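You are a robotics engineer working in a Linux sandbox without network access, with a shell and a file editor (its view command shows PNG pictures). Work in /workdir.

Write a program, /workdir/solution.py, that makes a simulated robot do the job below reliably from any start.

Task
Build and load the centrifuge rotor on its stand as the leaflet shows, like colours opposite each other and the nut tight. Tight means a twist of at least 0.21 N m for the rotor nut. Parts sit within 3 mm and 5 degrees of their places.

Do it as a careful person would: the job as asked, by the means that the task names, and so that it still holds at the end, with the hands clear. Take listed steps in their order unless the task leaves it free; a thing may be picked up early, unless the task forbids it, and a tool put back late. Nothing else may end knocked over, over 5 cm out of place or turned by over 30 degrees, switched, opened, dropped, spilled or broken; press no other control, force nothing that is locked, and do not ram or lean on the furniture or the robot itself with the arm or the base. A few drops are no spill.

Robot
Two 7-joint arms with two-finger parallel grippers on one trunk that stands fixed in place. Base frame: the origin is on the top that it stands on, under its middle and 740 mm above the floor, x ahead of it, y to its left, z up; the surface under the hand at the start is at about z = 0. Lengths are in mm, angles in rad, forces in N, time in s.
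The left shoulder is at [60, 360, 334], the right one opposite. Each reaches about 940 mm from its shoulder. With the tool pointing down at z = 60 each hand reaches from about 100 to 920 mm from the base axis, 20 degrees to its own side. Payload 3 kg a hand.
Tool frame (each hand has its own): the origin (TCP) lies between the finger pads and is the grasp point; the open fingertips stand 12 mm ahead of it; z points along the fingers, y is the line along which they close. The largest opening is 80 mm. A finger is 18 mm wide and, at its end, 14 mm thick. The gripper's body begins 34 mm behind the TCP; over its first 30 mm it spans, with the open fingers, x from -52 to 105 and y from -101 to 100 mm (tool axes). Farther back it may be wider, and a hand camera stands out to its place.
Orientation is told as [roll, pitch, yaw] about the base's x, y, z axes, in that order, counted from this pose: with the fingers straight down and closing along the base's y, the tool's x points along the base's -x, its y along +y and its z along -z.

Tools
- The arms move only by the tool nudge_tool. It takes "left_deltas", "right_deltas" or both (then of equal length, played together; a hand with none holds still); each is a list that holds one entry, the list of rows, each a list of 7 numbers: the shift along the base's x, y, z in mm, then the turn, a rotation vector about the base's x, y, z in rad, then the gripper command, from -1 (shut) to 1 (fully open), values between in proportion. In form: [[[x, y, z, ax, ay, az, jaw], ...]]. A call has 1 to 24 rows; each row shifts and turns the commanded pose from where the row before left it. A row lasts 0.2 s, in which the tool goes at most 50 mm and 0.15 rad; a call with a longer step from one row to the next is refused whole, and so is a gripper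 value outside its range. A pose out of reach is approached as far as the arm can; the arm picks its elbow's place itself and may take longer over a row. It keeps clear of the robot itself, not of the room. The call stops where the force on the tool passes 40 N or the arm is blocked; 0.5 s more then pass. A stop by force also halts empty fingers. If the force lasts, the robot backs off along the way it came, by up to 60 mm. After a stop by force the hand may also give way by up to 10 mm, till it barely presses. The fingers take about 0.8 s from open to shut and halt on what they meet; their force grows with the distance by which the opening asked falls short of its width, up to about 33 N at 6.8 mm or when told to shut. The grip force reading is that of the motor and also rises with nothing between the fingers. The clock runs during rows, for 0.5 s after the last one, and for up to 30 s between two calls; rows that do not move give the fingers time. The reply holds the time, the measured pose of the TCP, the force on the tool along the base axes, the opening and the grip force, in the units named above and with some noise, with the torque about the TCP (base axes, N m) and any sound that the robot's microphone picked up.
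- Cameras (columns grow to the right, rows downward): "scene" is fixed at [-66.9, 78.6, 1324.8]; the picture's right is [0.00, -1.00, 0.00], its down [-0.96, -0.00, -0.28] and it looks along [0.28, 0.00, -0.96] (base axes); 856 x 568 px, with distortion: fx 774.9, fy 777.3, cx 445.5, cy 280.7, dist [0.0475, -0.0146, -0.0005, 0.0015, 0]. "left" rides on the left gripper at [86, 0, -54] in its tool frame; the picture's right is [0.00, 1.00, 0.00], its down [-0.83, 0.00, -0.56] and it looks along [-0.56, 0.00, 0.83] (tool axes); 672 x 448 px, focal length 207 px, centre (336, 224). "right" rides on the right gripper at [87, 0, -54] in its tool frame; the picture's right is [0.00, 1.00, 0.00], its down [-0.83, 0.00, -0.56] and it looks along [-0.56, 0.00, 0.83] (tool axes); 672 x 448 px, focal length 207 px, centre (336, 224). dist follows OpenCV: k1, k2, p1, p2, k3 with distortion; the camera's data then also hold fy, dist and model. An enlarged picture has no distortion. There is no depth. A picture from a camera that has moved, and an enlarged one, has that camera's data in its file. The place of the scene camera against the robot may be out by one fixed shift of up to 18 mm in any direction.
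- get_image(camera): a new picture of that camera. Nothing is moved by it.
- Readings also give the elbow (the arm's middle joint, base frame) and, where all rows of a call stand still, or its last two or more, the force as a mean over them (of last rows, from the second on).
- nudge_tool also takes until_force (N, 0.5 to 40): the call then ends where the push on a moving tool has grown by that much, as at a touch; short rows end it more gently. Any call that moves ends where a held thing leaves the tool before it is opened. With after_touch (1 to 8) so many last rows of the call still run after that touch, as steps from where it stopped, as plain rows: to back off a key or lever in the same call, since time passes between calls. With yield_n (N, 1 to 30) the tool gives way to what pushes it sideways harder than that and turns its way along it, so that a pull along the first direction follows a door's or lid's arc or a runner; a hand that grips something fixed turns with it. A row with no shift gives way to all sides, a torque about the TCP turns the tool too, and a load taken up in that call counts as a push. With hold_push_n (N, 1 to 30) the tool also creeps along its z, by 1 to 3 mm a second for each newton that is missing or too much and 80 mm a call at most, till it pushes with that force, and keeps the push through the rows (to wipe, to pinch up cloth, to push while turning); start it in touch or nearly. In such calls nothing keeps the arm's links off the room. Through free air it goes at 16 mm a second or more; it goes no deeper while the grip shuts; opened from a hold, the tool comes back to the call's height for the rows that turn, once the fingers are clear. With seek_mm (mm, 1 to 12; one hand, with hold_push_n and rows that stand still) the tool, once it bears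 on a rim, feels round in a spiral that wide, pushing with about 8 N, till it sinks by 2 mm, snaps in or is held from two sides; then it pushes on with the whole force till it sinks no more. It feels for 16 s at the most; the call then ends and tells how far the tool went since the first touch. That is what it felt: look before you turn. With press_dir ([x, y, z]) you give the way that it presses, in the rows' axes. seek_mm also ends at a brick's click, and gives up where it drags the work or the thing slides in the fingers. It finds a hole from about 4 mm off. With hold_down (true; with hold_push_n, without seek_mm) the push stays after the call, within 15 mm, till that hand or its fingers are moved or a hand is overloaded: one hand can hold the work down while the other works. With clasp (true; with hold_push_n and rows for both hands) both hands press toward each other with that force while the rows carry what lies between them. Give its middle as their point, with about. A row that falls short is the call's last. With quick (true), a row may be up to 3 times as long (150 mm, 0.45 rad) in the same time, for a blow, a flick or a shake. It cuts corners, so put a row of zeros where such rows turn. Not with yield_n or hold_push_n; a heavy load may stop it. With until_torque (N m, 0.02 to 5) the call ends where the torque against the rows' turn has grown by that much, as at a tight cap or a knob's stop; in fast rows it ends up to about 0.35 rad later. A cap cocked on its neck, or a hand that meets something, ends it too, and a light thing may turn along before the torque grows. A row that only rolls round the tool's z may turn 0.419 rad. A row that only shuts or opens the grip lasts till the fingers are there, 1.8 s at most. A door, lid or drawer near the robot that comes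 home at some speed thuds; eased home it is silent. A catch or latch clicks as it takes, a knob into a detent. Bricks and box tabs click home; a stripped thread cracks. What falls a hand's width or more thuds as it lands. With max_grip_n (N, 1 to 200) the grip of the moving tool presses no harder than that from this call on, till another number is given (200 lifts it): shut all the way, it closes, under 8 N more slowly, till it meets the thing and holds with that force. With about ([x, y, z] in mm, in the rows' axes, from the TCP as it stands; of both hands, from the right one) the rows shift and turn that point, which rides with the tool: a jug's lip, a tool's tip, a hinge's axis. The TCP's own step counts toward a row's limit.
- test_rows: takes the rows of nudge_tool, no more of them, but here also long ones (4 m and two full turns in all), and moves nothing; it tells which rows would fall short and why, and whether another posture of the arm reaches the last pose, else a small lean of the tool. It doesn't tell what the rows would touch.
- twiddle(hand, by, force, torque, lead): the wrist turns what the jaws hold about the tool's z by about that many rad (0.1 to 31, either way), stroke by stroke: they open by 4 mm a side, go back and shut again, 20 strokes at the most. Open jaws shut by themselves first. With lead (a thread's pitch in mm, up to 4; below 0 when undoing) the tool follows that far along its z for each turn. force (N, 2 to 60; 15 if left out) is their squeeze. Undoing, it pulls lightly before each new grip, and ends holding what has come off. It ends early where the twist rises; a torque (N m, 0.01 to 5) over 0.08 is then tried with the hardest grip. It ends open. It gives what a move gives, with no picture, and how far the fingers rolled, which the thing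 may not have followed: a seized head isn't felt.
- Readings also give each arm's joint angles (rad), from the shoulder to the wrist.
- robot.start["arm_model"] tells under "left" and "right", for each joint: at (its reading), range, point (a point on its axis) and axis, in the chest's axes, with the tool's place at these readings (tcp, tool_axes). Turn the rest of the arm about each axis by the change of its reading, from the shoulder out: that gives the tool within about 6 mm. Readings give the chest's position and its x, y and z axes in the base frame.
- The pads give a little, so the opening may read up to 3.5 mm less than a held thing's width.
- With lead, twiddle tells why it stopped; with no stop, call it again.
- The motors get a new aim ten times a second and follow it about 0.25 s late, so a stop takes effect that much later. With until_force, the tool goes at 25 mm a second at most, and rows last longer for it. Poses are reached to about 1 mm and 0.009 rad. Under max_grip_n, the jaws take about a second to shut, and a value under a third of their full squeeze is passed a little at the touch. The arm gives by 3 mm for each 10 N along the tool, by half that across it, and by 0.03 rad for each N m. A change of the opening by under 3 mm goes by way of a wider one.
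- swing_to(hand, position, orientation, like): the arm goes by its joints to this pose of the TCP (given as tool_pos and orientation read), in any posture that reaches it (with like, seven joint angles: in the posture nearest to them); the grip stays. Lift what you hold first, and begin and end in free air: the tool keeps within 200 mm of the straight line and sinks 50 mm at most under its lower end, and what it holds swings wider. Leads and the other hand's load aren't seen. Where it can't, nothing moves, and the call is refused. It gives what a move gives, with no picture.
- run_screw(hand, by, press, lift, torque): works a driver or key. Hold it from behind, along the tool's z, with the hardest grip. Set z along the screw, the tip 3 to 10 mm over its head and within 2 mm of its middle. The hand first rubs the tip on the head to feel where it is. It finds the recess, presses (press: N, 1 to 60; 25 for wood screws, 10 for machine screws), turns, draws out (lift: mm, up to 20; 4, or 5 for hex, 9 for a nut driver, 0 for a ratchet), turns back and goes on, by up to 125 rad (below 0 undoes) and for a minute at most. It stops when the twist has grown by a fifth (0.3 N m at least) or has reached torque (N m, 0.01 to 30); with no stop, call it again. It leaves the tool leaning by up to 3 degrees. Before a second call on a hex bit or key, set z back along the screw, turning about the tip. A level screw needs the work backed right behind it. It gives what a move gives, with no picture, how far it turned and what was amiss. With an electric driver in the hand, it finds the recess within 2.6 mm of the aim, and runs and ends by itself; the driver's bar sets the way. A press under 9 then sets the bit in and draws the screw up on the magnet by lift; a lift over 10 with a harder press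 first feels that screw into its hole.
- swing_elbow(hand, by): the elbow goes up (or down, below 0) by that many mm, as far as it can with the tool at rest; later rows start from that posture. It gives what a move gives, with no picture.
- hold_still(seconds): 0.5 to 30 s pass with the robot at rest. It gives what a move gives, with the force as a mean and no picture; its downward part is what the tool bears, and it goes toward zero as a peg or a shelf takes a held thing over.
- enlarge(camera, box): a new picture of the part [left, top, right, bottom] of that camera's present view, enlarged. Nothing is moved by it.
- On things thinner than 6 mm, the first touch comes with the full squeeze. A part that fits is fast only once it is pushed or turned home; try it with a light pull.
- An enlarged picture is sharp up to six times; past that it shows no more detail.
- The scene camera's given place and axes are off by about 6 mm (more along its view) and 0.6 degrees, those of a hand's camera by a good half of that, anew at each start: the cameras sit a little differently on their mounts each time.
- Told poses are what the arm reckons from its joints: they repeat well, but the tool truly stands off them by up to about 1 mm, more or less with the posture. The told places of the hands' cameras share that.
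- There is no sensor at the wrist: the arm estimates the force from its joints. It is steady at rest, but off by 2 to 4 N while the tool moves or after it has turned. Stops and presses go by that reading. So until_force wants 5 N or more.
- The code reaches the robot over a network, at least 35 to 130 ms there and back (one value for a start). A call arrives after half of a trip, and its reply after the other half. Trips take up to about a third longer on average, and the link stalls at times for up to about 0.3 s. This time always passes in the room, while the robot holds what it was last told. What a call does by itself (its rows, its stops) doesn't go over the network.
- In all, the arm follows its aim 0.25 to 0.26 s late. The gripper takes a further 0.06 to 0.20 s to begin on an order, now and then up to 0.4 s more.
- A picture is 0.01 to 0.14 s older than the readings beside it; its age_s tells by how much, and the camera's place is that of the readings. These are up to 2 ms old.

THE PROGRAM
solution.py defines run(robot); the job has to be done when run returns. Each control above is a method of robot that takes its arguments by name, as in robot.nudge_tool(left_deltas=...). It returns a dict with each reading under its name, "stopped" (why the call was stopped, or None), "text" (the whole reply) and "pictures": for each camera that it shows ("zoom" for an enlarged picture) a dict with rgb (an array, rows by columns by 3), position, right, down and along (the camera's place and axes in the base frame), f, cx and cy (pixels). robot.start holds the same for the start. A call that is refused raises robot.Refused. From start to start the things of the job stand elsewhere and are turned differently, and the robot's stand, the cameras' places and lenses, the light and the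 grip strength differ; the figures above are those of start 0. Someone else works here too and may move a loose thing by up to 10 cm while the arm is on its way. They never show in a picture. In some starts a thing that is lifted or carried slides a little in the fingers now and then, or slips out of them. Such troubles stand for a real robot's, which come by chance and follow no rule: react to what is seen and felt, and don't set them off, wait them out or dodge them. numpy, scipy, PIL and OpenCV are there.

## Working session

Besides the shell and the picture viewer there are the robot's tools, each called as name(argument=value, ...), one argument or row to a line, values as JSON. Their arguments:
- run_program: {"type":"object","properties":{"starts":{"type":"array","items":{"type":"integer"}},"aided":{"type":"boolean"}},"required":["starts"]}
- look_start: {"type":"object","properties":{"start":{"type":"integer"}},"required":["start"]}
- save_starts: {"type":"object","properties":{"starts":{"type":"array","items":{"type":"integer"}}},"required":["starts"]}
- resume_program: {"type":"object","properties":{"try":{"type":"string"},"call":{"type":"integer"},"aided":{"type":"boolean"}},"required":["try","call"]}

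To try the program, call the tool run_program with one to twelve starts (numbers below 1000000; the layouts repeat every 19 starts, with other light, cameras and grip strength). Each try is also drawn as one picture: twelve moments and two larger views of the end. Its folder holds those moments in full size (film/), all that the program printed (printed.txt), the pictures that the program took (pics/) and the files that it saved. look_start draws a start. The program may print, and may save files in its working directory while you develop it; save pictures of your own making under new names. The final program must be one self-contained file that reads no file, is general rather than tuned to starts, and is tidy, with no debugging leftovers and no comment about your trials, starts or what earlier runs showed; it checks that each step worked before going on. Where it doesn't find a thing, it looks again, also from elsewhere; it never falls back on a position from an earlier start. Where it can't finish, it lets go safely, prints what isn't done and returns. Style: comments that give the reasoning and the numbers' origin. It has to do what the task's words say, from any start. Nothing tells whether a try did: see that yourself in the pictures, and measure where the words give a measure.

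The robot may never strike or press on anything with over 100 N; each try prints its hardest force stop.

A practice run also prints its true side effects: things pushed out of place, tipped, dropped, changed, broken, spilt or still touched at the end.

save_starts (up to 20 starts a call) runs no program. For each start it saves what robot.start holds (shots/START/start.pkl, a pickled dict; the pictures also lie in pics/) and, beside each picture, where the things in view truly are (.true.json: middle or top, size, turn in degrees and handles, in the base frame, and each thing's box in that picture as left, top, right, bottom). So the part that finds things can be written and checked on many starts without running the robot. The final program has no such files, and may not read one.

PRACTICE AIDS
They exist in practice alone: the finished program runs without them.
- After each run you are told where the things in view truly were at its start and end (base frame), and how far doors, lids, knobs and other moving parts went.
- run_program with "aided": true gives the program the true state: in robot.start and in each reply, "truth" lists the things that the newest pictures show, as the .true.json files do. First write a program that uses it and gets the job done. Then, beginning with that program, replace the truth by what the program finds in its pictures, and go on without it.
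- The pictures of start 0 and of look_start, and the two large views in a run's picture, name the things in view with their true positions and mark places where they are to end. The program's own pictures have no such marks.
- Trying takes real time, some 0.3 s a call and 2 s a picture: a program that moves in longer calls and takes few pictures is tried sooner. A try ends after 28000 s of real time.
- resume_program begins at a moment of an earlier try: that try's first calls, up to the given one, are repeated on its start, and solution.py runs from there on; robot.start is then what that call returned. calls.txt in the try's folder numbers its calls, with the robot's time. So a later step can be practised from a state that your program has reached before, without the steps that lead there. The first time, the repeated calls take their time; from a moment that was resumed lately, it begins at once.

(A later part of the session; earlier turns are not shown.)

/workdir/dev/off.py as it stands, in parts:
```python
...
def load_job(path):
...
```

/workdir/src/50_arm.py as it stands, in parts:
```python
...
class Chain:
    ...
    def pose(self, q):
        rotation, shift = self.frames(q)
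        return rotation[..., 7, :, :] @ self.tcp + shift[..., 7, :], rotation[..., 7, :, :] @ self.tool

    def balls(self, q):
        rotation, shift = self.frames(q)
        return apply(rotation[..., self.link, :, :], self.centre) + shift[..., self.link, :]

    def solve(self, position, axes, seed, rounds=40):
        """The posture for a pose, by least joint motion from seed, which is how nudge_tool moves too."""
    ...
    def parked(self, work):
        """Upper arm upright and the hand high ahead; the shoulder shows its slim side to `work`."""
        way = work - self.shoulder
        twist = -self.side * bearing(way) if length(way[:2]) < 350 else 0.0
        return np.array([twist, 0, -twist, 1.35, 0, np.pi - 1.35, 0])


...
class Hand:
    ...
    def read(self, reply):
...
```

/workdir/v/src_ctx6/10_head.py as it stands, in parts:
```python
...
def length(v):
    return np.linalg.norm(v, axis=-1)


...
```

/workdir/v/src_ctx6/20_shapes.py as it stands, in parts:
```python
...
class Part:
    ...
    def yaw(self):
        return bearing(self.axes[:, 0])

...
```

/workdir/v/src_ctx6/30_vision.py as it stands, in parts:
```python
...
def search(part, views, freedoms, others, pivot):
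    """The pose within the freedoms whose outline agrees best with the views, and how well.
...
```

```bash
cd /workdir && python3 dev/sumr.py runs/042_start{64,66,70,75} | cut -c1-420
```

```text
== runs/042_start64
 {NOTE reach left [235.0, 110.0, 300.0] True [0.48, -0.84, 0.46, 2.82, 0.38, 1.13,} {lay_out NOTE [365.25, -10.04, 0.0] -0.18 cpu 0.0} r-240/0 l-60/0 r15/0
[100] 0 yoke    c79 r45/0 13:.68 14:.56 15:.58 grip(0.0 -0.3 t0.45) 16:.58 17:.57
[150] 1 washer  c103 r-210/0 18:.67 19:.39 20:.51 grip(0.0 -0.1 t0.16) 21:.59 22:.68
[189] 2 nut     c130 l-75/13 23:.77 {route left 4 cpu 1.88} 24:.74 25:.73 grip(0.1 0.3 t13.2) <touch> {put_down [230.0, 174.0, 0.0] cpu 2.82} r75/0 26:.77 27:.71 28:.72 grip(0.0 0.2 t0.17) 29:.61 <touch> grip41.2 30:.72 31:.74 32:.75 33:.76 34:.75 35:.75 36:.72 37:.72 38:.74 39:.72 40:.73 41:.7 <TQ24> 42:.74 <TQ3> 43:.73 <TQ2> 44:.74 45:.6
[480] 3 bucket  c270 r-240/0 46:.69 47:.66 48:.67 grip(0.0 -0.1 t0.0) 49:.64 50:.73
[507] 4 bucket  c290 l-60/0 51:.72 52:.58 53:.63 grip(0.0 0.1 t0.26) 54:.62 55:.73
[542] 5 bucket  c313 l-105/0 56:.63 !! Setback at the bucket: the fingers did not close on the bucket. 57:.62 r15/0
[610] 5 bucket  c365 l-150/0 58:.69 !! Setback at the bucket: the fingers did not close on the bucket. 59:.6 r15/0
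[697] 5 bucket  c417 l15/0 60:.69 !! Setback at the bucket: the left hand did not arrive. 61:.62 r15/0
[779] 5 bucket  c466 l-120/13 62:.62 63:.7 64:.71 grip(0.1 0.3 t13.1) 65:.63 <touch> 66:.66
[827] 6 bucket  c488 l-75/0 67:.8 68:.68 69:.68 grip(0.0 0.1 t0.23) 70:.58 71:.8
[860] 7 red ada c511 l-75/0 72:.81 73:.6 74:.61 grip(0.0 -0.6 t0.44) 75:.67 <touch> 76:.78
[891] 8 red ada c535 l-60/0 77:.78 78:.68 79:.68 grip(0.0 0.3 t0.0) 80:.81 81:.85
[918] 9 green a c557 r15/0 82:.77 83:.63 84:.66 grip(0.0 -0.3 t0.44) 85:.7 <touch> 86:.79
[953] 10 green  c582 l-60/0 87:.76 88:.61 89:.63 grip(0.0 0.0 t0.29) 90:.68 <touch> 91:.83
[983] 11 tube   c605 r60/0 92:.72 93:.85 94:.88 grip(0.0 -0.3 t0.11) 95:.83 96:.84
[1016] 12 tube   c628 l-0/0 97:.7 98:.55 99:.63 grip(0.0 0.1 t0.26) 100:.87 101:.86 !! The rotor is built and loaded, and its nut is tight.
== runs/042_start66
 {NOTE reach left [235.0, 110.0, 300.0] True [0.48, -0.84, 0.47, 2.82, 0.38, 1.13,} {lay_out NOTE [364.72, 89.99, 0.0] -0.01 cpu 0.0} l15/0
[100] 0 yoke    c79 r60/0 13:.7 14:.46 15:.54 grip(0.0 -0.2 t0.29) 16:.62 17:.63
[148] 1 washer  c102 l-15/13 18:.74 19:.56 20:.67 grip(-0.9 0.6 t13.2) <touch> {put_down [230.0, 264.0, 0.0] cpu 2.64} r-255/0 21:.72 22:.49 23:.51 grip(0.0 -0.1 t0.26) 24:.64 25:.69
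[218] 2 nut     c153 r30/0 26:.81 27:.62 28:.71 grip(0.0 -0.2 t0.49) 29:.6 <touch> grip43.1 30:.72 31:.75 32:.75 33:.74 34:.72 35:.72 36:.71 37:.72 38:.74 39:.71 40:.77 41:.77 42:.74 <TQ4> 43:.79 <TQ2> 44:.83 45:.63
[466] 3 bucket  c263 l-60/0 46:.7 47:.65 48:.69 grip(0.0 0.0 t0.16) 49:.6 50:.79
[498] 4 bucket  c285 l-180/0 51:.69 52:.56 53:.56 grip(0.0 0.7 t0.23) 54:.62 <touch> 55:.68
[533] 5 bucket  c308 r30/0 56:.76 57:.64 58:.65 grip(0.0 0.5 t0.44) 59:.65 <touch> 60:.73
[566] 6 bucket  c332 l-60/0 61:.72 62:.67 63:.68 grip(0.0 0.6 t0.21) 64:.62 <touch> 65:.77
[596] 7 red ada c355 l-60/0 66:.73 67:.54 68:.57 grip(0.0 0.2 t0.17) 69:.64 70:.73
[622] 8 red ada c377 l-75/0 71:.7 72:.61 73:.67 grip(0.0 0.3 t0.0) 74:.73 75:.84
[664] 9 green a c407 l15/0 76:.67 77:.6 78:.65 grip(0.0 0.6 t0.24) 79:.73 80:.83
[690] 10 green  c428 r-210/0 81:.82 82:.65 83:.66 grip(0.0 0.2 t0.0) 84:.74 85:.74
[721] 11 tube   c451 r60/0 86:.73 87:.69 88:.75 grip(0.0 -0.1 t0.29) 89:.81 90:.87
[748] 12 tube   c472 l-0/0 91:.63 92:.62 93:.71 grip(0.0 -0.3 t0.37) 94:.83 95:.82 !! The rotor is built and loaded, and its nut is tight.
== runs/042_start70
 {NOTE reach left [235.0, 110.0, 300.0] True [0.48, -0.85, 0.46, 2.82, 0.38, 1.13,} {lay_out NOTE [364.93, 89.54, 0.0] -0.16 cpu 0.0} r30/0 r45/0 r-225/0 l-30/0
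[102] 0 yoke    c79 r60/0 13:.66 14:.5 15:.59 grip(0.0 -0.0 t0.0) 16:.68 17:.64
[153] 1 washer  c103 r15/0 18:.76 19:.53 20:.54 grip(0.0 0.3 t0.4) 21:.65 22:.7
[181] 2 nut     c124 r60/0 23:.83 24:.72 25:.73 grip(0.0 0.2 t0.0) 26:.63 <touch> grip28.2 27:.74 28:.76 29:.76 30:.74 31:.76 32:.74 33:.76 34:.76 35:.76 36:.77 37:.74 38:.79 <TQ23> 39:.74 <TQ3> 40:.79 41:.64
[437] 3 bucket  c231 r-210/0 42:.69 43:.65 44:.67 grip(0.0 0.5 t0.0) 45:.67 46:.77
[467] 4 bucket  c252 r30/0 47:.72 48:.7 49:.71 grip(0.0 0.2 t0.26) 50:.69 51:.79
[496] 5 bucket  c274 l-45/0 52:.81 53:.73 54:.75 grip(0.0 -0.1 t0.31) 55:.7 <touch> 56:.78
[526] 6 bucket  c296 l-60/0 57:.8 58:.76 59:.77 grip(0.0 -0.2 t0.29) 60:.64 <touch> 61:.83
[555] 7 red ada c318 r-225/0 62:.8 63:.75 64:.78 grip(0.0 0.1 t0.31) 65:.74 66:.85
[586] 8 red ada c341 l-135/0 67:.83 68:.77 69:.77 grip(0.0 0.3 t0.23) 70:.81 <touch> 71:.9
[621] 9 green a c365 l-30/0 72:.86 73:.77 74:.78 grip(0.0 0.1 t0.21) 75:.81 76:.91
[643] 10 green  c385 r-270/0 77:.8 78:.62 79:.67 grip(0.0 0.2 t0.42) 80:.73 <touch> 81:.77
[674] 11 tube   c407 l90/0 82:.86 83:.84 84:.88 grip(0.0 -0.0 t0.46) 85:.85 86:.83
[708] 12 tube   c429 l0/0 87:.79 88:.76 89:.81 grip(0.0 0.1 t0.33) 90:.89 91:.91 !! The rotor is built and loaded, and its nut is tight.
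== runs/042_start75
 {NOTE reach left [235.0, 110.0, 300.0] True [0.48, -0.84, 0.47, 2.82, 0.38, 1.13,} {lay_out NOTE [364.62, 90.31, -0.0] -0.05 cpu 0.0} l-45/0 r0/0
[104] 0 yoke    c80 r60/0 13:.72 14:.61 15:.61 grip(0.0 0.0 t0.11) 16:.6 17:.63
[154] 1 washer  c103 l15/0 18:.74 19:.47 20:.52 grip(0.0 0.2 t0.29) 21:.67 <touch> 22:.75
[189] 2 nut     c128 r-210/0 23:.77 24:.76 25:.76 grip(0.0 0.1 t0.33) 26:.65 27:.73 <TQ24> 28:.77 29:.78 30:.78 <TQ9> 31:.79 <TQ22> 32:.79 33:.8 34:.76 <TQ19> 35:.76 <TQ19> 36:.74 37:.73 <TQ16> 38:.74 <TQ16> 39:.74 <TQ24> 40:.76 41:.76 <TQ7> 42:.8 <TQ2> 43:.77 44:.67
[477] 3 bucket  c250 r30/0 45:.73 46:.69 47:.69 grip(0.0 0.1 t0.0) 48:.68 49:.72
[505] 4 bucket  c269 l-45/0 50:.77 51:.59 52:.6 grip(0.0 0.1 t0.32) 53:.69 <touch> 54:.75
[537] 5 bucket  c292 r30/0 55:.78 56:.72 57:.73 grip(0.0 0.1 t0.11) 58:.7 <touch> 59:.75
[571] 6 bucket  c316 l-60/0 60:.78 61:.65 62:.69 grip(0.0 0.5 t0.41) 63:.62 64:.83
[605] 7 red ada c339 l-135/0 65:.82 66:.59 67:.62 grip(0.0 0.2 t0.41) 68:.72 <touch> 69:.83
[645] 8 red ada c366 l-75/0 70:.79 71:.63 72:.68 grip(0.0 -0.1 t0.21) 73:.82 74:.87
[673] 9 green a c388 r0/0 75:.8 76:.7 77:.7 grip(-0.0 -0.2 t0.11) 78:.73 79:.86
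[700] 10 green  c410 l-75/0 80:.74 81:.61 82:.67 grip(0.0 0.3 t0.11) 83:.75 <touch> 84:.81
[730] 11 tube   c432 r60/0 85:.85 86:.81 87:.86 grip(0.0 -0.2 t0.06) 88:.87 89:.88
[762] 12 tube   c455 l0/0 90:.84 91:.77 92:.79 grip(0.0 0.3 t0.13) 93:.88 94:.9 !! The rotor is built and loaded, and its nut is tight.
```

```bash
cd /workdir && for s in 75 66; do sed -n '/STEP 2/,/STEP 3/p' runs/042_start$s/log.txt | grep -v "STOP" | sed 's/cpu.*//; s/turn \[.*//' | cut -c1-150 | sed -n '8,200p' | grep -v "^.*glide" ; done | head -120
```

```text
[214]   fit 24 nut 0.76 top [365.19, 90.17, 180.19] d [0.33, 0.33, 1.89] 
[214]   fit 25 nut 0.76 top [364.96, 90.43, 179.96] d [0.09, 0.58, -0.34] 
[214] check_grip held [0.42, -0.25, 16.51] tilt 0.33 
[214]   fit 26 yoke 0.65 top [364.65, 90.86, 127.78] d [0.03, 0.54, -0.22] 
[227]   roll [364.9, 89.7, 159.4] F [-2.0, -7.1, 5.3] grip 35.2 w 28.4
[229] stroke 3.0 0.4 False [1.25, 0.25, -0.28, 2.24, 0.12, 0.66, 1.54] 
[229]   fit 27 nut 0.73 top [364.97, 89.62, 158.29] d [0.67, -0.76, -1.11] 
[246]   roll [364.4, 90.0, 155.2] F [-0.5, -1.5, -5.4] grip 35.3 w 29.0
[247] stroke 3.0 0.4 True [1.19, 0.26, -0.21, 2.24, 0.08, 0.66, 1.54] 
[247]   fit 28 nut 0.77 top [364.04, 90.18, 158.35] d [-0.58, -0.13, 0.07] 
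[262]   roll [364.1, 89.9, 157.3] F [-1.5, -4.5, 5.5] grip 34.8 w 29.2
[264] stroke 3.0 0.4 False [1.15, 0.25, -0.17, 2.25, 0.06, 0.64, 1.59] 
[264]   fit 29 nut 0.78 top [364.19, 89.74, 157.55] d [-0.43, -0.57, -0.8] 
[282]   roll [364.4, 90.1, 156.7] F [1.5, -3.3, -3.0] grip 35.0 w 28.6
[284] stroke 3.0 0.4 False [1.08, 0.25, -0.1, 2.24, 0.05, 0.65, 1.58] 
[284]   fit 30 nut 0.78 top [364.45, 89.83, 156.71] d [-0.16, -0.49, -0.84] 
[296]   roll [364.2, 90.5, 157.0] F [-0.2, 0.9, -0.1] grip 35.0 w 29.0
[297] stroke 3.0 0.4 True [0.82, 0.25, 0.16, 2.24, -0.07, 0.65, -0.36] 
[297]   fit 31 nut 0.79 top [364.02, 89.76, 157.25] d [-0.6, -0.56, 0.54] 
[310]   roll [364.0, 90.2, 156.7] F [0.5, -0.6, -3.7] grip 34.5 w 29.2
[312] stroke 3.0 0.4 True [0.96, 0.25, 0.01, 2.24, -0.0, 0.65, 1.12] 
[312]   fit 32 nut 0.79 top [364.57, 90.14, 156.3] d [-0.05, -0.18, -0.94] 
[328]   roll [364.6, 89.9, 156.1] F [4.7, 0.4, -4.4] grip 34.9 w 28.6
[330] stroke 3.0 0.4 False [1.01, 0.25, -0.04, 2.25, 0.01, 0.64, 1.56] 
[330]   fit 33 nut 0.8 top [363.86, 90.25, 155.96] d [-0.76, -0.06, -0.34] 
[345]   roll [364.8, 89.7, 156.4] F [5.3, -1.0, -4.9] grip 35.4 w 29.0
[346] stroke 3.0 0.4 False [1.0, 0.25, -0.02, 2.24, 0.01, 0.66, 1.55] 
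[346]   fit 34 nut 0.76 top [363.84, 90.29, 155.44] d [-0.77, -0.02, -0.52] 
[361]   roll [364.6, 90.2, 153.5] F [0.7, -0.8, -3.8] grip 35.4 w 29.0
[362] stroke 3.0 0.4 True [0.89, 0.26, 0.08, 2.24, -0.04, 0.65, 0.83] 
[362]   fit 35 nut 0.76 top [363.74, 89.96, 155.31] d [-0.88, -0.35, -0.13] 
[376]   roll [364.3, 90.1, 155.7] F [0.3, 0.1, -2.6] grip 34.9 w 29.0
[377] stroke 3.0 0.4 True [0.85, 0.25, 0.12, 2.24, -0.05, 0.65, 0.9] 
[377]   fit 36 nut 0.74 top [364.52, 90.07, 154.31] d [-0.1, -0.24, -1.0] 
[391]   roll [364.0, 90.2, 153.1] F [1.0, 0.6, -5.0] grip 34.9 w 29.2
[392] stroke 3.0 0.4 False [0.91, 0.26, 0.07, 2.25, -0.03, 0.64, 1.57] 
[392]   fit 37 nut 0.73 top [364.04, 90.17, 153.8] d [-0.58, -0.15, -0.52] 
[405]   roll [364.2, 90.2, 152.9] F [-0.2, -1.2, -1.3] grip 35.4 w 28.4
[406] stroke 3.0 0.4 True [0.78, 0.26, 0.2, 2.24, -0.09, 0.65, 0.5] 
[406]   fit 38 nut 0.74 top [364.16, 90.02, 153.72] d [-0.46, -0.29, -0.07] 
[418]   roll [364.6, 90.3, 152.3] F [-1.0, -0.4, -1.3] grip 35.4 w 29.2
[420] stroke 3.0 0.4 True [0.75, 0.26, 0.22, 2.24, -0.09, 0.64, 0.52] 
[420]   fit 39 nut 0.74 top [364.7, 90.19, 153.07] d [0.08, -0.12, -0.66] 
[435]   roll [364.4, 89.8, 151.7] F [1.5, -3.7, -4.3] grip 34.2 w 28.6
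[436] stroke 3.0 0.4 True [0.85, 0.26, 0.12, 2.25, -0.05, 0.63, 1.44] 
[436]   fit 40 nut 0.76 top [363.94, 89.89, 152.69] d [-0.68, -0.42, -0.37] 
[452]   roll [364.4, 90.1, 151.1] F [1.5, 0.4, -4.8] grip 35.0 w 28.6
[454] stroke 3.0 0.4 False [0.84, 0.26, 0.13, 2.25, -0.06, 0.63, 1.55] 
[454]   fit 41 nut 0.76 top [364.23, 90.09, 151.96] d [-0.39, -0.22, -0.74] 
[464]   roll [364.5, 90.4, 151.9] F [1.2, 2.8, -0.3] grip 35.5 w 29.2
[466] stroke 3.0 0.4 True [0.58, 0.28, 0.4, 2.24, -0.2, 0.64, -0.48] 
[466]   fit 42 nut 0.8 top [364.7, 90.3, 151.89] d [0.08, -0.01, -0.07] 
[471]   roll [364.7, 89.8, 152.1] F [0.3, 0.5, 0.6] grip 34.9 w 28.4
[472] stroke 0.8 0.3 True [0.46, 0.3, 0.52, 2.24, -0.24, 0.65, -1.17] 
[474]   fit 43 nut 0.77 top [364.7, 89.93, 152.54] d [0.08, -0.39, 0.54] 
[477]   fit 44 yoke 0.67 top [364.81, 90.76, 128.0] d [0.2, 0.44, 0.0] 
[477] STEP 3 bucket call 250
[236]   fit 27 nut 0.62 top [364.64, 90.36, 180.21] d [0.03, 0.03, 2.21] 
[236]   fit 28 nut 0.71 top [364.08, 90.95, 179.76] d [-0.54, 0.61, -0.24] 
[236] check_grip held [0.1, -0.01, 16.09] tilt 0.49 
[236]   fit 29 yoke 0.6 top [364.51, 90.56, 127.9] d [-0.22, 0.57, -0.1] 
[248]   roll [365.2, 89.9, 159.2] F [-4.3, -6.5, 4.3] grip 43.1 w 29.1
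[249] stroke 3.0 0.4 False [1.28, 0.26, -0.3, 2.24, 0.11, 0.65, 1.54] 
[249]   fit 30 nut 0.72 top [365.06, 89.83, 158.55] d [0.11, -0.43, -1.45] 
[264]   roll [365.1, 89.9, 157.1] F [-3.4, -5.3, 5.7] grip 42.6 w 28.7
[266] stroke 3.0 0.4 False [1.21, 0.26, -0.23, 2.24, 0.09, 0.65, 1.59] 
[266]   fit 31 nut 0.75 top [364.6, 90.2, 158.33] d [-0.12, 0.21, -0.23] 
[281]   roll [365.0, 89.9, 153.8] F [-2.1, -6.9, 3.6] grip 43.3 w 28.5
[282] stroke 3.0 0.4 False [1.16, 0.26, -0.18, 2.25, 0.07, 0.64, 1.58] 
[282]   fit 32 nut 0.75 top [364.82, 89.92, 157.32] d [0.1, -0.07, -1.01] 
[296]   roll [365.3, 89.9, 153.5] F [0.1, -3.4, 0.8] grip 43.2 w 29.1
[297] stroke 3.0 0.4 False [1.1, 0.26, -0.13, 2.24, 0.05, 0.64, 1.58] 
[297]   fit 33 nut 0.74 top [365.26, 89.78, 156.9] d [0.54, -0.21, -0.41] 
[313]   roll [365.2, 90.0, 156.5] F [-2.4, -2.5, -3.3] grip 42.8 w 28.7
[315] stroke 3.0 0.4 False [1.09, 0.25, -0.11, 2.24, 0.04, 0.66, 1.56] 
[315]   fit 34 nut 0.72 top [364.87, 89.96, 156.07] d [0.15, -0.03, -0.83] 
[330]   roll [364.9, 90.2, 156.7] F [-2.4, -1.7, -2.4] grip 43.5 w 28.9
[332] stroke 3.0 0.4 False [1.09, 0.25, -0.12, 2.24, 0.05, 0.65, 1.56] 
[332]   fit 35 nut 0.72 top [364.67, 90.12, 155.68] d [-0.05, 0.13, -0.39] 
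[347]   roll [364.7, 90.2, 153.6] F [-0.7, -4.5, 3.9] grip 42.7 w 28.9
[349] stroke 3.0 0.4 False [1.11, 0.26, -0.13, 2.24, 0.05, 0.65, 1.57] 
[349]   fit 36 nut 0.71 top [364.73, 90.05, 155.27] d [0.01, 0.06, -0.41] 
[364]   roll [364.9, 90.0, 153.9] F [-0.5, -3.3, 3.2] grip 42.9 w 28.7
[366] stroke 3.0 0.4 False [1.11, 0.26, -0.14, 2.25, 0.06, 0.64, 1.57] 
[366]   fit 37 nut 0.72 top [364.54, 90.05, 154.66] d [-0.18, 0.05, -0.62] 
[381]   roll [364.7, 90.1, 153.8] F [-2.9, -4.1, 0.5] grip 42.8 w 29.1
[383] stroke 3.0 0.4 False [1.11, 0.26, -0.14, 2.24, 0.06, 0.65, 1.56] 
[383]   fit 38 nut 0.74 top [365.17, 89.85, 153.92] d [0.45, -0.14, -0.74] 
[397]   roll [365.4, 89.7, 153.9] F [-0.2, -3.4, 1.5] grip 43.1 w 28.3
[398] stroke 3.0 0.4 False [1.12, 0.26, -0.14, 2.24, 0.06, 0.64, 1.56] 
[398]   fit 39 nut 0.71 top [365.19, 89.74, 153.24] d [0.47, -0.25, -0.68] 
[412]   roll [364.9, 89.9, 154.0] F [-2.6, -4.1, 2.9] grip 43.1 w 29.1
[414] stroke 3.0 0.4 False [1.13, 0.26, -0.15, 2.25, 0.06, 0.64, 1.57] 
[414]   fit 40 nut 0.77 top [365.27, 89.75, 152.78] d [0.55, -0.24, -0.46] 
[428]   roll [364.9, 90.1, 154.1] F [-3.1, -5.2, 1.7] grip 43.1 w 28.3
[428] stroke 3.0 0.4 False [1.14, 0.26, -0.16, 2.24, 0.07, 0.65, 1.56] 
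[428]   fit 41 nut 0.77 top [364.91, 89.79, 152.26] d [0.19, -0.21, -0.52] 
[443]   roll [364.9, 90.1, 151.2] F [-2.8, -4.2, 0.2] grip 43.0 w 29.1
[444] stroke 3.0 0.4 False [1.14, 0.26, -0.16, 2.24, 0.07, 0.64, 1.54] 
[444]   fit 42 nut 0.74 top [364.59, 90.07, 151.87] d [-0.13, 0.08, -0.39] 
[454]   roll [364.9, 90.1, 151.6] F [-2.0, -1.3, 0.0] grip 43.1 w 28.5
[455] stroke 3.0 0.4 True [0.79, 0.26, 0.19, 2.25, -0.08, 0.64, -0.96] 
[455]   fit 43 nut 0.79 top [364.95, 90.2, 151.87] d [0.23, 0.21, -0.0] 
[459]   roll [364.8, 90.2, 151.7] F [1.0, 0.2, -0.9] grip 42.3 w 29.1
[461] stroke 0.8 0.3 True [0.74, 0.27, 0.23, 2.24, -0.1, 0.64, -1.23] 
[463]   fit 44 nut 0.83 top [365.03, 90.05, 152.18] d [0.3, 0.06, 0.18] 
[466]   fit 45 yoke 0.63 top [364.26, 90.42, 128.0] d [-0.46, 0.43, -0.0] 
[466] STEP 3 bucket call 263
```

View /workdir/runs/042_start65/film.png

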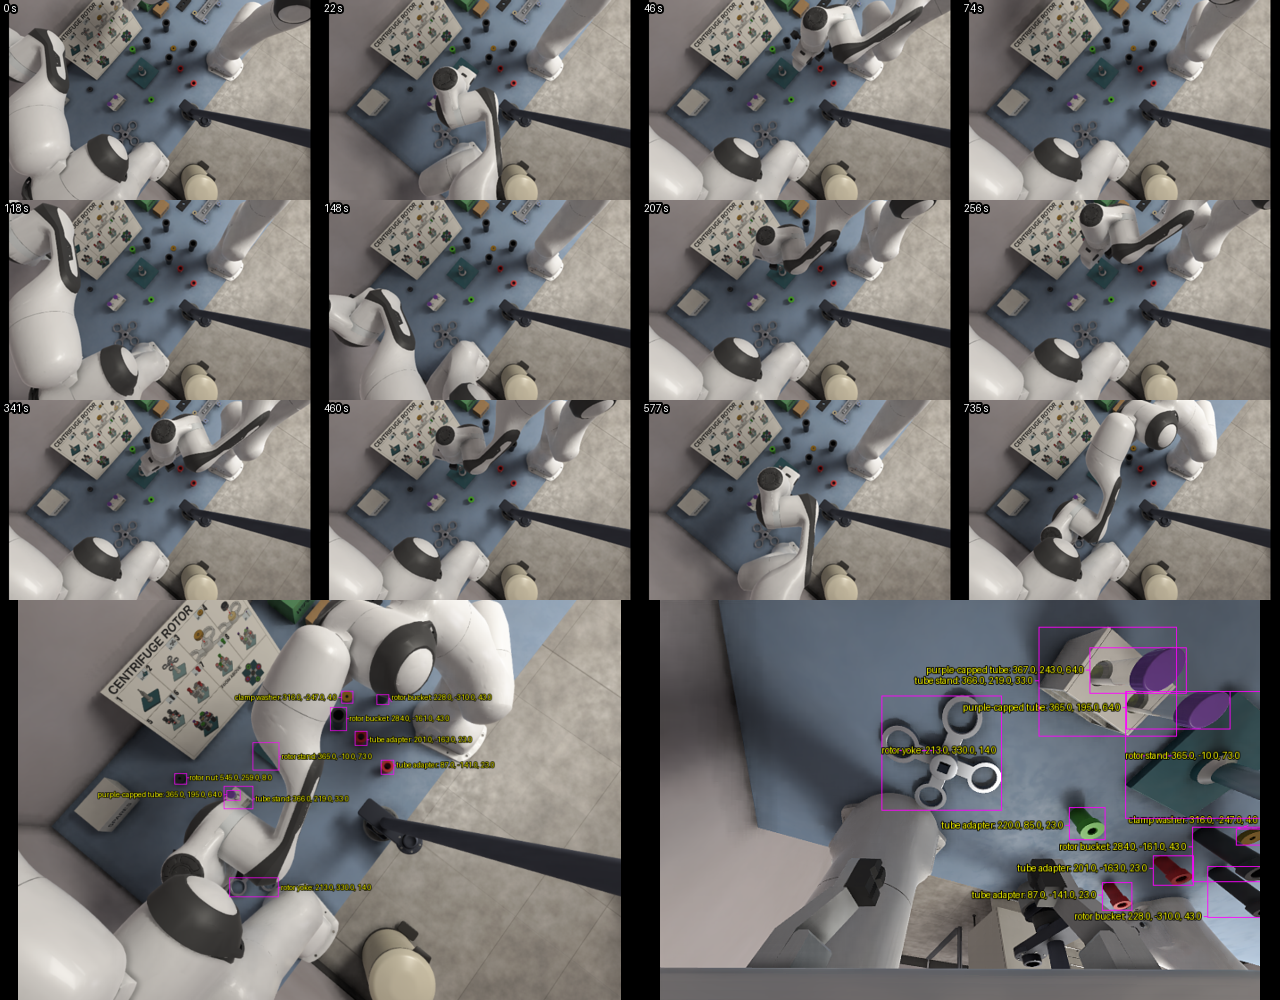

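```bash
cd /workdir && sed -n '/STEP 5/,/STEP 6/p' runs/042_start64/log.txt | grep -v "look_around\|LATER" | cut -c1-200; python3 - <<'E'
exec(open('/workdir/dev/off.py').read())
import re
job=load_job('runs/042_start65/state_079.pkl'); H={h.name:h for h in job.hands}
rows=[]
for f in sorted(glob.glob('/workdir/runs/0[234]*/log.txt')):
    L=open(f).read().split('\n')
    for i,l in enumerate(L):
        m=re.search(r'plan_(pick|put) (?!.*LATER)(.*?) (left|right) yaw.* cost \S+ (\[.*?\])',l)
        if not m: continue
        h=H[m.group(3)]; q=np.array(eval(m.group(4)))
        if len(q)!=7: continue
        c,o=h.chain,h.other.chain; p=c.pose(q)[0]; oq=o.parked(p)
        a,b=c.balls(q),o.balls(oq); d=length(a[:,None]-b)-c.radius[:,None]-o.radius; d[c.link<3]=999
        k=np.unravel_index(d.argmin(),d.shape)
        nxt=next((x for x in L[i+1:i+4] if 'plan_' not in x and 'route' not in x),'')
        if d.min()<110: rows.append((d.min(),f.split('/')[3],h.name,p.round().tolist(),c.link[k[0]],o.link[k[1]],'REFUSED' if 'refuses' in nxt else 'ok'))
for r in sorted(rows): print('%.0f'%r[0],*r[1:])
E
```

```text
[542] STEP 5 bucket call 313
[542] plan_pick bucket [150.39, -241.48, 0.0] left yaw -105.0 lean 0.0 cost 0.49 [1.18, 0.47, 0.25, 2.0, -0.17, 0.7, -0.3] cpu 1.64
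[553]   fit 56 bucket 0.63 top [150.25, -242.34, 85.0] d [-0.15, -0.87, 0.0] turn [0.0, 0.0, 0.0]
[556]   glide left at [150.5, -243.1, 107.2] miss [0.25, -0.76, 0.2] rot [0.32, 0.09, -0.19] F [0.4, -0.9, -0.1] w 61.0
[557]   glide left at [150.5, -243.0, 107.3] miss [0.25, -0.66, 20.3] rot [0.32, 0.09, -0.19] F [-0.2, -0.1, -0.2] w 61.0
[558] PRINT Setback at the bucket: the fingers did not close on the bucket.
[563]   glide left at [150.4, -242.7, 167.2] miss [-0.1, 0.3, 0.0] rot 0 F [0.0, -0.5, -1.8] w 40.0
[610]   fit 57 yoke 0.62 top [365.34, -9.72, 128.0] d [0.09, 0.32, 0.0] turn [0.0, 0.0, 0.22]
[610] STEP 5 bucket call 365
[610] plan_pick bucket [151.0, -241.35, 0.0] left yaw -150.0 lean 0.0 cost 0.55 [1.24, 0.46, 0.19, 2.0, -0.13, 0.7, -1.11] cpu 1.59
[638]   fit 58 bucket 0.69 top [150.05, -242.83, 85.0] d [-0.95, -1.49, 0.0] turn [0.0, 0.0, 0.0]
[642]   glide left at [150.1, -243.3, 106.8] miss [0.05, -0.47, -0.2] rot [-0.1, -0.06, -0.11] F [-0.7, -0.3, -0.1] w 61.0
[642]   glide left at [150.1, -243.3, 106.7] miss [0.05, -0.47, 19.7] rot [-0.1, -0.06, -0.11] F [0.0, -0.2, -0.1] w 61.0
[644] PRINT Setback at the bucket: the fingers did not close on the bucket.
[649]   glide left at [149.1, -243.5, 166.9] miss [0.4, -0.4, 0.6] rot 0 F [-0.1, -0.1, -2.3] w 40.0
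[697]   fit 59 yoke 0.6 top [365.41, -9.89, 128.0] d [0.16, 0.15, 0.0] turn [0.0, 0.0, 0.18]
[697] STEP 5 bucket call 417
[697] plan_pick bucket [150.26, -241.32, 0.0] left yaw 15.0 lean 0.0 cost 2.64 [1.2, 0.46, 0.23, 2.0, -0.16, 0.7, 1.79] cpu 2.49
[725]   fit 60 bucket 0.69 top [150.34, -242.6, 85.0] d [0.08, -1.28, 0.0] turn [0.0, 0.0, 0.0]
[727]   glide left at [150.3, -242.6, 115.9] miss [-0.04, 0.0, 8.9] rot [0.21, -0.12, -0.1] F [1.4, 2.3, -0.3] w 61.0
[728]   glide left at [150.3, -242.6, 116.1] miss [-0.04, 0.0, 9.1] rot [0.21, -0.12, -0.1] F [1.6, 2.2, -0.6] w 61.0
[728] PRINT Setback at the bucket: the left hand did not arrive.
[731]   glide left at [150.5, -242.5, 176.6] miss [0.2, 0.1, 0.5] rot 0 F [-0.5, -1.2, -2.5] w 61.0
[779]   fit 61 yoke 0.62 top [365.2, -9.93, 128.0] d [-0.05, 0.11, 0.0] turn [0.0, 0.0, 0.22]
[779] STEP 5 bucket call 466
[779] plan_pick bucket [149.97, -241.98, 0.0] left yaw -120.0 lean 13.0 cost 2.67 [1.03, 0.44, 0.38, 2.13, -0.01, 0.43, -0.73] cpu 2.62
[806]   fit 62 bucket 0.62 top [150.13, -242.79, 85.0] d [0.16, -0.81, 0.0] turn [0.0, 0.0, 0.0]
[808]   glide left at [150.4, -242.6, 109.2] miss [0.27, 0.19, 0.48] rot [0.04, -0.15, -0.3] F [-1.7, -0.3, 0.5] w 61.0
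[810]   glide left at [149.7, -243.0, 88.1] miss [-0.43, -0.21, -0.62] rot [0.09, 0.4, 0.22] F [0.8, -2.4, -0.5] w 61.0
[813]   glide left at [149.8, -243.1, 132.9] miss [0.1, -0.1, -0.3] rot 0 F [-0.1, -1.9, -3.2] w 43.0
[813] plan_put held [20.41, 0.86, 85.8] left yaw -44.96 lean 13.13 cost 0.09 [0.98, -0.2, 0.02, 2.71, -0.09, 0.41, 0.29] cpu 0.06
[818]   fit 63 bucket 0.7 top [302.19, -10.24, 212.56] d [-0.12, -0.12, 1.66] turn [0.0, 0.0, 0.0]
[818]   fit 64 bucket 0.71 top [302.53, -10.53, 212.37] d [0.22, -0.41, -0.54] turn [0.06, 0.06, -0.0]
[818] check_grip held [20.49, 0.7, 86.13] tilt 13.13 cpu 0.62
[818]   fit 65 yoke 0.63 top [364.79, -10.81, 127.62] d [-0.46, -0.77, -0.38] turn [0.0, 0.0, 0.01]
[820]   glide left at [301.5, -10.1, 208.4] miss [-0.5, 0.87, 0.24] rot [-0.32, 0.07, 0.39] F [1.1, -0.8, -2.2] w 43.0
[821]   glide left at [302.8, -11.6, 201.9] miss [0.8, -0.63, -0.26] rot [0.16, 0.0, -0.2] F [-0.6, -1.4, -2.2] w 43.0
[825]   STOP left stopped in row 17 (left hand): the force on the tool changed by as much as was asked; the commanded pose now lies on the row's line, as far along as the tool got [302.5, -11.5, 125.5
[825]   glide left at [302.5, -11.5, 125.5] miss [-0.3, 0.1, 1.34] rot 0 F [0.2, 1.0, 0.6] w 43.0
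[827]   glide left at [302.4, -11.4, 155.3] miss [-0.1, 0.2, -0.2] rot 0 F [1.1, 0.5, -1.5] w 61.0
[827]   fit 66 bucket 0.66 top [302.48, -11.81, 121.61] d [0.23, -1.96, -0.39] turn [0.0, 0.0, 0.0]
[827] STEP 6 bucket call 488
16 042_start65 right [208.0, 328.0, 69.0] 5 2 REFUSED
17 042_start65 right [211.0, 327.0, 70.0] 5 2 REFUSED
18 042_start74 right [203.0, 315.0, 58.0] 7 0 REFUSED
18 042_start64 left [150.0, -241.0, 133.0] 7 1 ok
19 042_start74 right [205.0, 317.0, 64.0] 7 0 REFUSED
19 042_start69 left [189.0, -324.0, 95.0] 5 2 REFUSED
19 042_start69 left [190.0, -327.0, 97.0] 5 2 REFUSED
19 042_start65 right [213.0, 329.0, 68.0] 5 2 REFUSED
19 042_start69 left [190.0, -324.0, 93.0] 5 2 REFUSED
19 042_start69 left [192.0, -327.0, 95.0] 5 2 REFUSED
20 042_start74 right [207.0, 315.0, 61.0] 7 0 REFUSED
22 042_start69 right [175.0, 260.0, 70.0] 7 0 REFUSED
23 042_start69 left [194.0, -325.0, 93.0] 5 2 REFUSED
23 042_start69 left [193.0, -323.0, 92.0] 7 0 REFUSED
24 042_start65 right [216.0, 327.0, 66.0] 5 2 REFUSED
24 042_start74 right [211.0, 313.0, 60.0] 7 0 REFUSED
25 042_start69 left [195.0, -325.0, 93.0] 7 0 REFUSED
25 042_start69 left [195.0, -325.0, 93.0] 7 0 REFUSED
25 042_start73 right [130.0, 239.0, 60.0] 7 0 REFUSED
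26 042_start73 right [129.0, 236.0, 56.0] 7 0 REFUSED
27 042_start71 right [155.0, 259.0, 62.0] 7 0 REFUSED
27 042_start65 right [209.0, 331.0, 74.0] 5 2 REFUSED
27 042_start71 right [155.0, 258.0, 61.0] 7 0 REFUSED
27 042_start71 right [155.0, 259.0, 61.0] 7 0 REFUSED
27 042_start71 right [155.0, 259.0, 61.0] 7 0 REFUSED
27 042_start71 right [155.0, 259.0, 61.0] 7 0 REFUSED
27 042_start71 right [155.0, 259.0, 61.0] 7 0 REFUSED
27 042_start71 right [155.0, 259.0, 61.0] 7 0 REFUSED
28 042_start74 right [207.0, 315.0, 58.0] 5 2 REFUSED
28 042_start74 right [204.0, 316.0, 61.0] 5 2 REFUSED
29 042_start73 right [129.0, 236.0, 57.0] 7 0 REFUSED
29 031_start49 right [260.0, 378.0, 64.0] 5 2 ok
29 042_start71 right [154.0, 254.0, 58.0] 7 0 REFUSED
30 042_start73 right [135.0, 236.0, 62.0] 7 0 REFUSED
30 042_start73 right [135.0, 236.0, 62.0] 7 0 REFUSED
31 042_start74 right [204.0, 317.0, 61.0] 5 2 REFUSED
32 042_start73 right [135.0, 234.0, 56.0] 7 0 REFUSED
34 042_start75 left [297.0, -328.0, 96.0] 5 2 ok
34 042_start65 right [214.0, 329.0, 70.0] 5 2 REFUSED
35 042_start64 left [148.0, -240.0, 130.0] 7 1 ok
35 042_start74 right [213.0, 315.0, 60.0] 5 2 REFUSED
35 042_start65 right [217.0, 331.0, 75.0] 5 2 REFUSED
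36 031_start41 right [322.0, 379.0, 55.0] 5 2 ok
36 042_start65 right [220.0, 328.0, 71.0] 5 2 REFUSED
38 042_start64 left [149.0, -239.0, 128.0] 7 1 ok
38 042_start69 right [180.0, 261.0, 70.0] 5 2 REFUSED
39 030_start24 left [249.0, -271.0, 92.0] 5 2 ok
40 029_start24 left [248.0, -269.0, 94.0] 5 2 ok
41 042_start69 right [235.0, 308.0, 67.0] 5 2 ok
43 042_start73 right [134.0, 235.0, 59.0] 7 0 REFUSED
43 030_start24 right [293.0, 337.0, 58.0] 5 2 ok
44 039_start53 left [272.0, -379.0, 133.0] 5 2 ok
46 042_start69 right [178.0, 262.0, 72.0] 7 0 ok
46 042_start64 left [146.0, -243.0, 133.0] 7 1 ok
48 025_start24 left [355.0, -397.0, 131.0] 5 2 ok
48 026_start24 left [355.0, -397.0, 131.0] 5 2 ok
48 027_start24 left [355.0, -397.0, 131.0] 5 2 ok
48 028_start24 left [355.0, -397.0, 131.0] 5 2 ok
48 031_start48 right [233.0, 264.0, 63.0] 5 2 ok
49 031_start48 right [232.0, 262.0, 62.0] 5 2 ok
52 042_start69 left [316.0, -317.0, 130.0] 5 2 ok
52 042_start66 right [233.0, 261.0, 56.0] 5 2 ok
52 039_start53 left [76.0, -133.0, 135.0] 6 1 ok
53 028_start24 right [296.0, 348.0, 141.0] 7 0 ok
55 031_start49 left [293.0, -419.0, 131.0] 5 2 ok
57 031_start41 left [305.0, -290.0, 130.0] 5 2 ok
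58 042_start64 left [274.0, -263.0, 92.0] 5 2 ok
58 042_start64 right [104.0, 165.0, 57.0] 7 0 ok
61 042_start64 left [351.0, -366.0, 130.0] 5 2 ok
65 031_start41 right [95.0, 172.0, 61.0] 7 0 ok
66 031_start48 right [208.0, 216.0, 59.0] 7 0 ok
66 039_start53 right [231.0, 186.0, 64.0] 5 2 ok
67 027_start24 right [263.0, 168.0, 107.0] 6 2 ok
67 028_start24 right [263.0, 168.0, 107.0] 6 2 ok
68 042_start70 right [141.0, 195.0, 91.0] 7 0 ok
69 036_start53 right [231.0, 181.0, 61.0] 5 2 ok
71 031_start41 left [230.0, -207.0, 98.0] 7 0 ok
73 039_start53 left [203.0, -223.0, 93.0] 5 2 ok
73 031_start41 left [229.0, -203.0, 94.0] 7 0 ok
75 039_start53 left [314.0, -275.0, 95.0] 5 2 ok
76 033_start53 right [102.0, 9.0, 63.0] 5 2 ok
76 025_start24 left [313.0, -271.0, 95.0] 5 2 ok
76 027_start24 left [313.0, -271.0, 95.0] 5 2 ok
76 028_start24 left [313.0, -271.0, 95.0] 5 2 ok
78 032_start53 right [102.0, 6.0, 59.0] 5 2 ok
79 042_start73 right [304.0, 268.0, 67.0] 5 2 ok
79 042_start69 right [271.0, 236.0, 66.0] 7 0 ok
82 029_start24 left [235.0, -202.0, 134.0] 7 1 ok
85 042_start75 right [143.0, 162.0, 61.0] 7 0 ok
86 042_start66 right [336.0, 291.0, 71.0] 5 2 ok
87 031_start48 left [274.0, -223.0, 132.0] 5 2 ok
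88 031_start48 right [348.0, 302.0, 66.0] 5 2 ok
90 036_start53 right [228.0, 183.0, 58.0] 7 0 ok
90 039_start53 right [228.0, 183.0, 58.0] 7 0 ok
90 042_start69 right [278.0, 234.0, 71.0] 7 0 ok
91 042_start70 right [344.0, 293.0, 69.0] 5 2 ok
91 042_start64 right [344.0, 291.0, 72.0] 5 2 ok
95 042_start75 right [337.0, 276.0, 73.0] 5 2 ok
99 042_start64 right [231.0, 173.0, 60.0] 7 0 ok
105 029_start24 right [252.0, 184.0, 65.0] 7 0 ok
106 031_start41 left [361.0, -278.0, 133.0] 5 2 ok
107 029_start24 right [259.0, 183.0, 66.0] 7 0 ok
108 029_start24 right [250.0, 181.0, 62.0] 7 0 ok
108 042_start69 right [178.0, 142.0, 63.0] 7 0 ok
109 029_start24 right [250.0, 181.0, 62.0] 7 0 ok
109 029_start24 right [257.0, 182.0, 65.0] 7 0 ok
109 029_start24 right [257.0, 182.0, 65.0] 7 0 ok
109 042_start70 left [122.0, -137.0, 90.0] 7 0 ok
109 029_start24 right [250.0, 181.0, 62.0] 7 0 ok
109 029_start24 right [250.0, 181.0, 62.0] 7 0 ok
109 029_start24 right [257.0, 182.0, 65.0] 7 0 ok
```

```bash
cd /workdir && cat > /tmp/g1.py <<'E'
exec(open('/workdir/dev/off.py').read())
import re
job=load_job('runs/042_start65/state_079.pkl'); H={h.name:h for h in job.hands}
def table(h,q,oq):
    c,o=h.chain,h.other.chain
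    a,b=c.balls(q),o.balls(oq); d=length(a[:,None]-b)-c.radius[:,None]-o.radius
    return {(i,j):d[c.link==i][:,o.link==j].min() for i in (5,6,7) for j in (0,1,2,3)}
rows=[]
for f in sorted(glob.glob('/workdir/runs/0[234]*/log.txt')):
    L=open(f).read().split('\n')
    for i,l in enumerate(L):
        m=re.search(r'plan_(pick|put) (?!.*LATER)(.*?) (left|right) yaw (\S+).* cost \S+ (\[.*?\])',l)
        if not m: continue
        h=H[m.group(3)]; q=np.array(eval(m.group(5)))
        if len(q)!=7: continue
        p=h.chain.pose(q)[0]; oq=h.other.chain.parked(p); T=table(h,q,oq)
        nxt=next((x for x in L[i+1:i+4] if 'plan_' not in x and 'route' not in x),'')
        if min(T.values())<56: rows.append((min(T[7,0],T[7,1]),f.split('/')[3][2:],h.name[0],p.round().astype(int).tolist(),m.group(4),' '.join('%3.0f'%min(v,999) for v in T.values()),'REFUSED' if 'refuses' in nxt else 'ok'))
print(list(T))
for r in sorted(rows): print(r[5],r[6],*r[1:5])
h=H['left']
for q0,z in (([1.18,0.47,0.25,2.0,-0.17,0.7,-0.3],107.3),([1.24,0.46,0.19,2.0,-0.13,0.7,-1.11],106.7),([1.2,0.46,0.23,2.0,-0.16,0.7,1.79],116)):
    p,ax=h.chain.pose(np.array(q0)); oq=h.other.chain.parked(p)
    q,_=h.chain.solve(np.array([150.3,-243,z]),ax,q0); print('nudge stop',' '.join('%3.0f'%v for v in table(h,q,oq).values()))
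E
python3 /tmp/g1.py
```

```text
[(5, 0), (5, 1), (5, 2), (5, 3), (6, 0), (6, 1), (6, 2), (6, 3), (7, 0), (7, 1), (7, 2), (7, 3)]
 97  88  45 188  60  47  63 145  18  26  96 217 REFUSED 2_start74 r [203, 315, 58] -60.0
166 134  65 154 102  52  50  89  20  18  63 153 ok 2_start64 l [150, -241, 133] 15.0
100  90  43 184  63  48  61 141  19  25  93 213 REFUSED 2_start74 r [205, 317, 64] -60.0
111  90  19 153  65  33  41 106  19  21  63 177 REFUSED 2_start69 l [189, -324, 95] -180.0
113  91  19 152  68  35  41 105  19  21  63 175 REFUSED 2_start69 l [190, -327, 97] -180.0
111  90  19 154  67  36  42 107  19  22  64 178 REFUSED 2_start69 l [192, -327, 95] -165.0
109  88  19 154  65  34  43 108  19  22  65 179 REFUSED 2_start69 l [190, -324, 93] -150.0
100  91  46 187  64  50  65 145  20  28  97 216 REFUSED 2_start74 r [207, 315, 61] -60.0
 84  69  16 165  66  49  62 138  20  24  91 209 REFUSED 2_start65 r [208, 328, 69] 30.0
107  95  44 179  67  48  62 136  22  25  90 207 REFUSED 2_start69 r [175, 260, 70] -180.0
 86  70  17 164  69  51  64 138  22  26  92 208 REFUSED 2_start65 r [211, 327, 70] -150.0
112  92  25 157  67  37  45 110  23  26  68 181 REFUSED 2_start69 l [193, -323, 92] -135.0
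111  91  23 156  68  38  45 110  24  26  68 181 REFUSED 2_start69 l [194, -325, 93] -180.0
 84  70  19 167  69  52  65 141  24  28  95 211 REFUSED 2_start65 r [213, 329, 68] 30.0
 97  88  44 186  66  53  67 147  24  32 100 219 REFUSED 2_start74 r [211, 313, 60] -60.0
113  93  25 157  69  40  48 112  25  27  70 182 REFUSED 2_start69 l [195, -325, 93] -180.0
113  93  25 157  69  40  48 112  25  28  70 182 REFUSED 2_start69 l [195, -325, 93] -150.0
130 120  88 209  51  37  52 137  25  35  87 211 REFUSED 2_start73 r [130, 239, 60] -255.0
130 121  91 211  51  39  55 142  26  29  91 215 REFUSED 2_start73 r [129, 236, 56] -210.0
109 100  56 190  52  36  52 136  27  31  85 209 REFUSED 2_start71 r [155, 259, 62] -255.0
108  99  55 190  51  36  51 136  27  32  86 209 REFUSED 2_start71 r [155, 258, 61] -255.0
108 100  56 190  51  36  51 136  27  31  85 209 REFUSED 2_start71 r [155, 259, 61] -255.0
108 100  56 190  51  36  51 136  27  31  85 209 REFUSED 2_start71 r [155, 259, 61] -255.0
108 100  56 190  51  36  51 136  27  31  85 209 REFUSED 2_start71 r [155, 259, 61] -255.0
108 100  56 190  51  36  51 136  27  31  85 209 REFUSED 2_start71 r [155, 259, 61] -255.0
108 100  56 190  51  36  51 136  27  31  85 209 REFUSED 2_start71 r [155, 259, 61] -255.0
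 86  72  24 170  71  56  70 144  27  32  99 214 REFUSED 2_start65 r [216, 327, 66] -150.0
131 122  92 212  52  39  55 141  29  33  90 214 REFUSED 2_start73 r [129, 236, 57] 90.0
109 101  61 193  51  37  54 139  29  34  89 213 REFUSED 2_start71 r [154, 254, 58] -255.0
109  73  59 147 106  95 149 216  30  33 136 254 REFUSED 2_start73 r [135, 236, 62] -15.0
109  73  59 147 106  95 149 216  30  33 136 254 REFUSED 2_start73 r [135, 236, 62] -15.0
132 123  92 213  55  42  58 143  32  34  93 216 REFUSED 2_start73 r [135, 234, 56] -210.0
 83  72  28 178  62  49  64 146  34  37  97 218 REFUSED 2_start74 r [207, 315, 58] -165.0
164 132  63 154 100  51  50  90  41  35  63 154 ok 2_start64 l [148, -240, 130] -150.0
 86  75  28 177  62  48  63 144  37  46  95 215 REFUSED 2_start74 r [204, 316, 61] -180.0
 88  78  31 178  61  47  61 142  37  41  94 214 REFUSED 2_start74 r [204, 317, 61] -225.0
164 133  66 157  99  52  52  92  41  38  65 157 ok 2_start64 l [149, -239, 128] -105.0
 97  82  27 169  69  49  61 134  40  40  88 204 REFUSED 2_start65 r [209, 331, 74] -165.0
117  94  40 157 129 107 112 160  41  43 111 220 ok 9_start24 l [248, -269, 94] -75.0
 90  79  35 180  68  55  70 149  43  48 101 219 REFUSED 2_start74 r [213, 315, 60] -225.0
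130 123  87 202  88  79 107 180  43  51 120 234 REFUSED 2_start73 r [134, 235, 59] -240.0
102  89  38 174  70  53  65 139  43  46  93 209 REFUSED 2_start69 r [180, 261, 70] -195.0
 99  86  34 175  71  54  67 140  43  50  95 210 REFUSED 2_start65 r [214, 329, 70] -210.0
129 123  78 206  96  85  97 173  46  50 110 226 ok 2_start69 r [178, 262, 72] -255.0
180 153  90 177 126  85  91 134  51  46  91 175 ok 2_start64 l [146, -243, 133] -120.0
103  89  35 174  75  56  66 136  47  47  92 206 REFUSED 2_start65 r [217, 331, 75] -165.0
 99  86  41 178  93  79  90 159  47  52 116 226 ok 2_start69 r [235, 308, 67] -240.0
101  88  36 175  76  58  70 142  47  53  97 211 REFUSED 2_start65 r [220, 328, 71] -180.0
217 208 155 203 121 118  82 209  53  53  98 237 ok 8_start24 r [296, 348, 141] -120.0
 80  65  29 170 107  96 106 173  55  61 129 238 ok 1_start49 r [260, 378, 64] -225.0
 99  87  48 176 105  94 105 173  58  64 131 238 ok 1_start48 r [233, 264, 63] -255.0
 99  86  49 175 105  94 107 174  58  64 131 239 ok 1_start48 r [232, 262, 62] -254.99
 96  86  52 179 103  94 107 178  59  66 135 244 ok 2_start66 r [233, 261, 56] -255.0
210 140 128 159 122  52  98 124  64  59  97 187 ok 9_start53 l [76, -133, 135] -45.0
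151  88  44 109 182 151 129 192  67  60 124 222 ok 9_start53 l [272, -379, 133] 0.0
 71  67  43 182 121 116 107 191  68  75 145 257 ok 0_start24 r [293, 337, 58] 55.57
106  74  34 138 156 136 126 183  70  71 138 238 ok 2_start75 l [297, -328, 96] -75.0
115  92  39 158 127 107 112 162  81  83 125 221 ok 0_start24 l [249, -271, 92] -120.0
143  98  52 131 189 158 145 183  94  91 138 230 ok 2_start69 l [316, -317, 130] -75.0
 82  62  36 162 164 153 140 227  98 105 187 285 ok 1_start41 r [322, 379, 55] 75.0
154 110  55 129 199 185 133 225 107 108 141 253 ok 1_start49 l [293, -419, 131] -135.0
135  99  48 140 209 188 145 205 132 129 167 253 ok 5_start24 l [355, -397, 131] -75.0
135  99  48 140 209 188 145 205 132 129 167 253 ok 6_start24 l [355, -397, 131] -75.0
135  99  48 140 209 188 145 205 132 129 167 253 ok 7_start24 l [355, -397, 131] -75.0
135  99  48 140 209 188 145 205 132 129 167 253 ok 8_start24 l [355, -397, 131] -75.0
nudge stop 149 124  65 169  84  46  53 105  35  36  71 173
nudge stop 146 123  62 168  83  46  53 105  35  35  71 173
nudge stop 154 127  64 164  90  47  52  99  14  15  67 165
```

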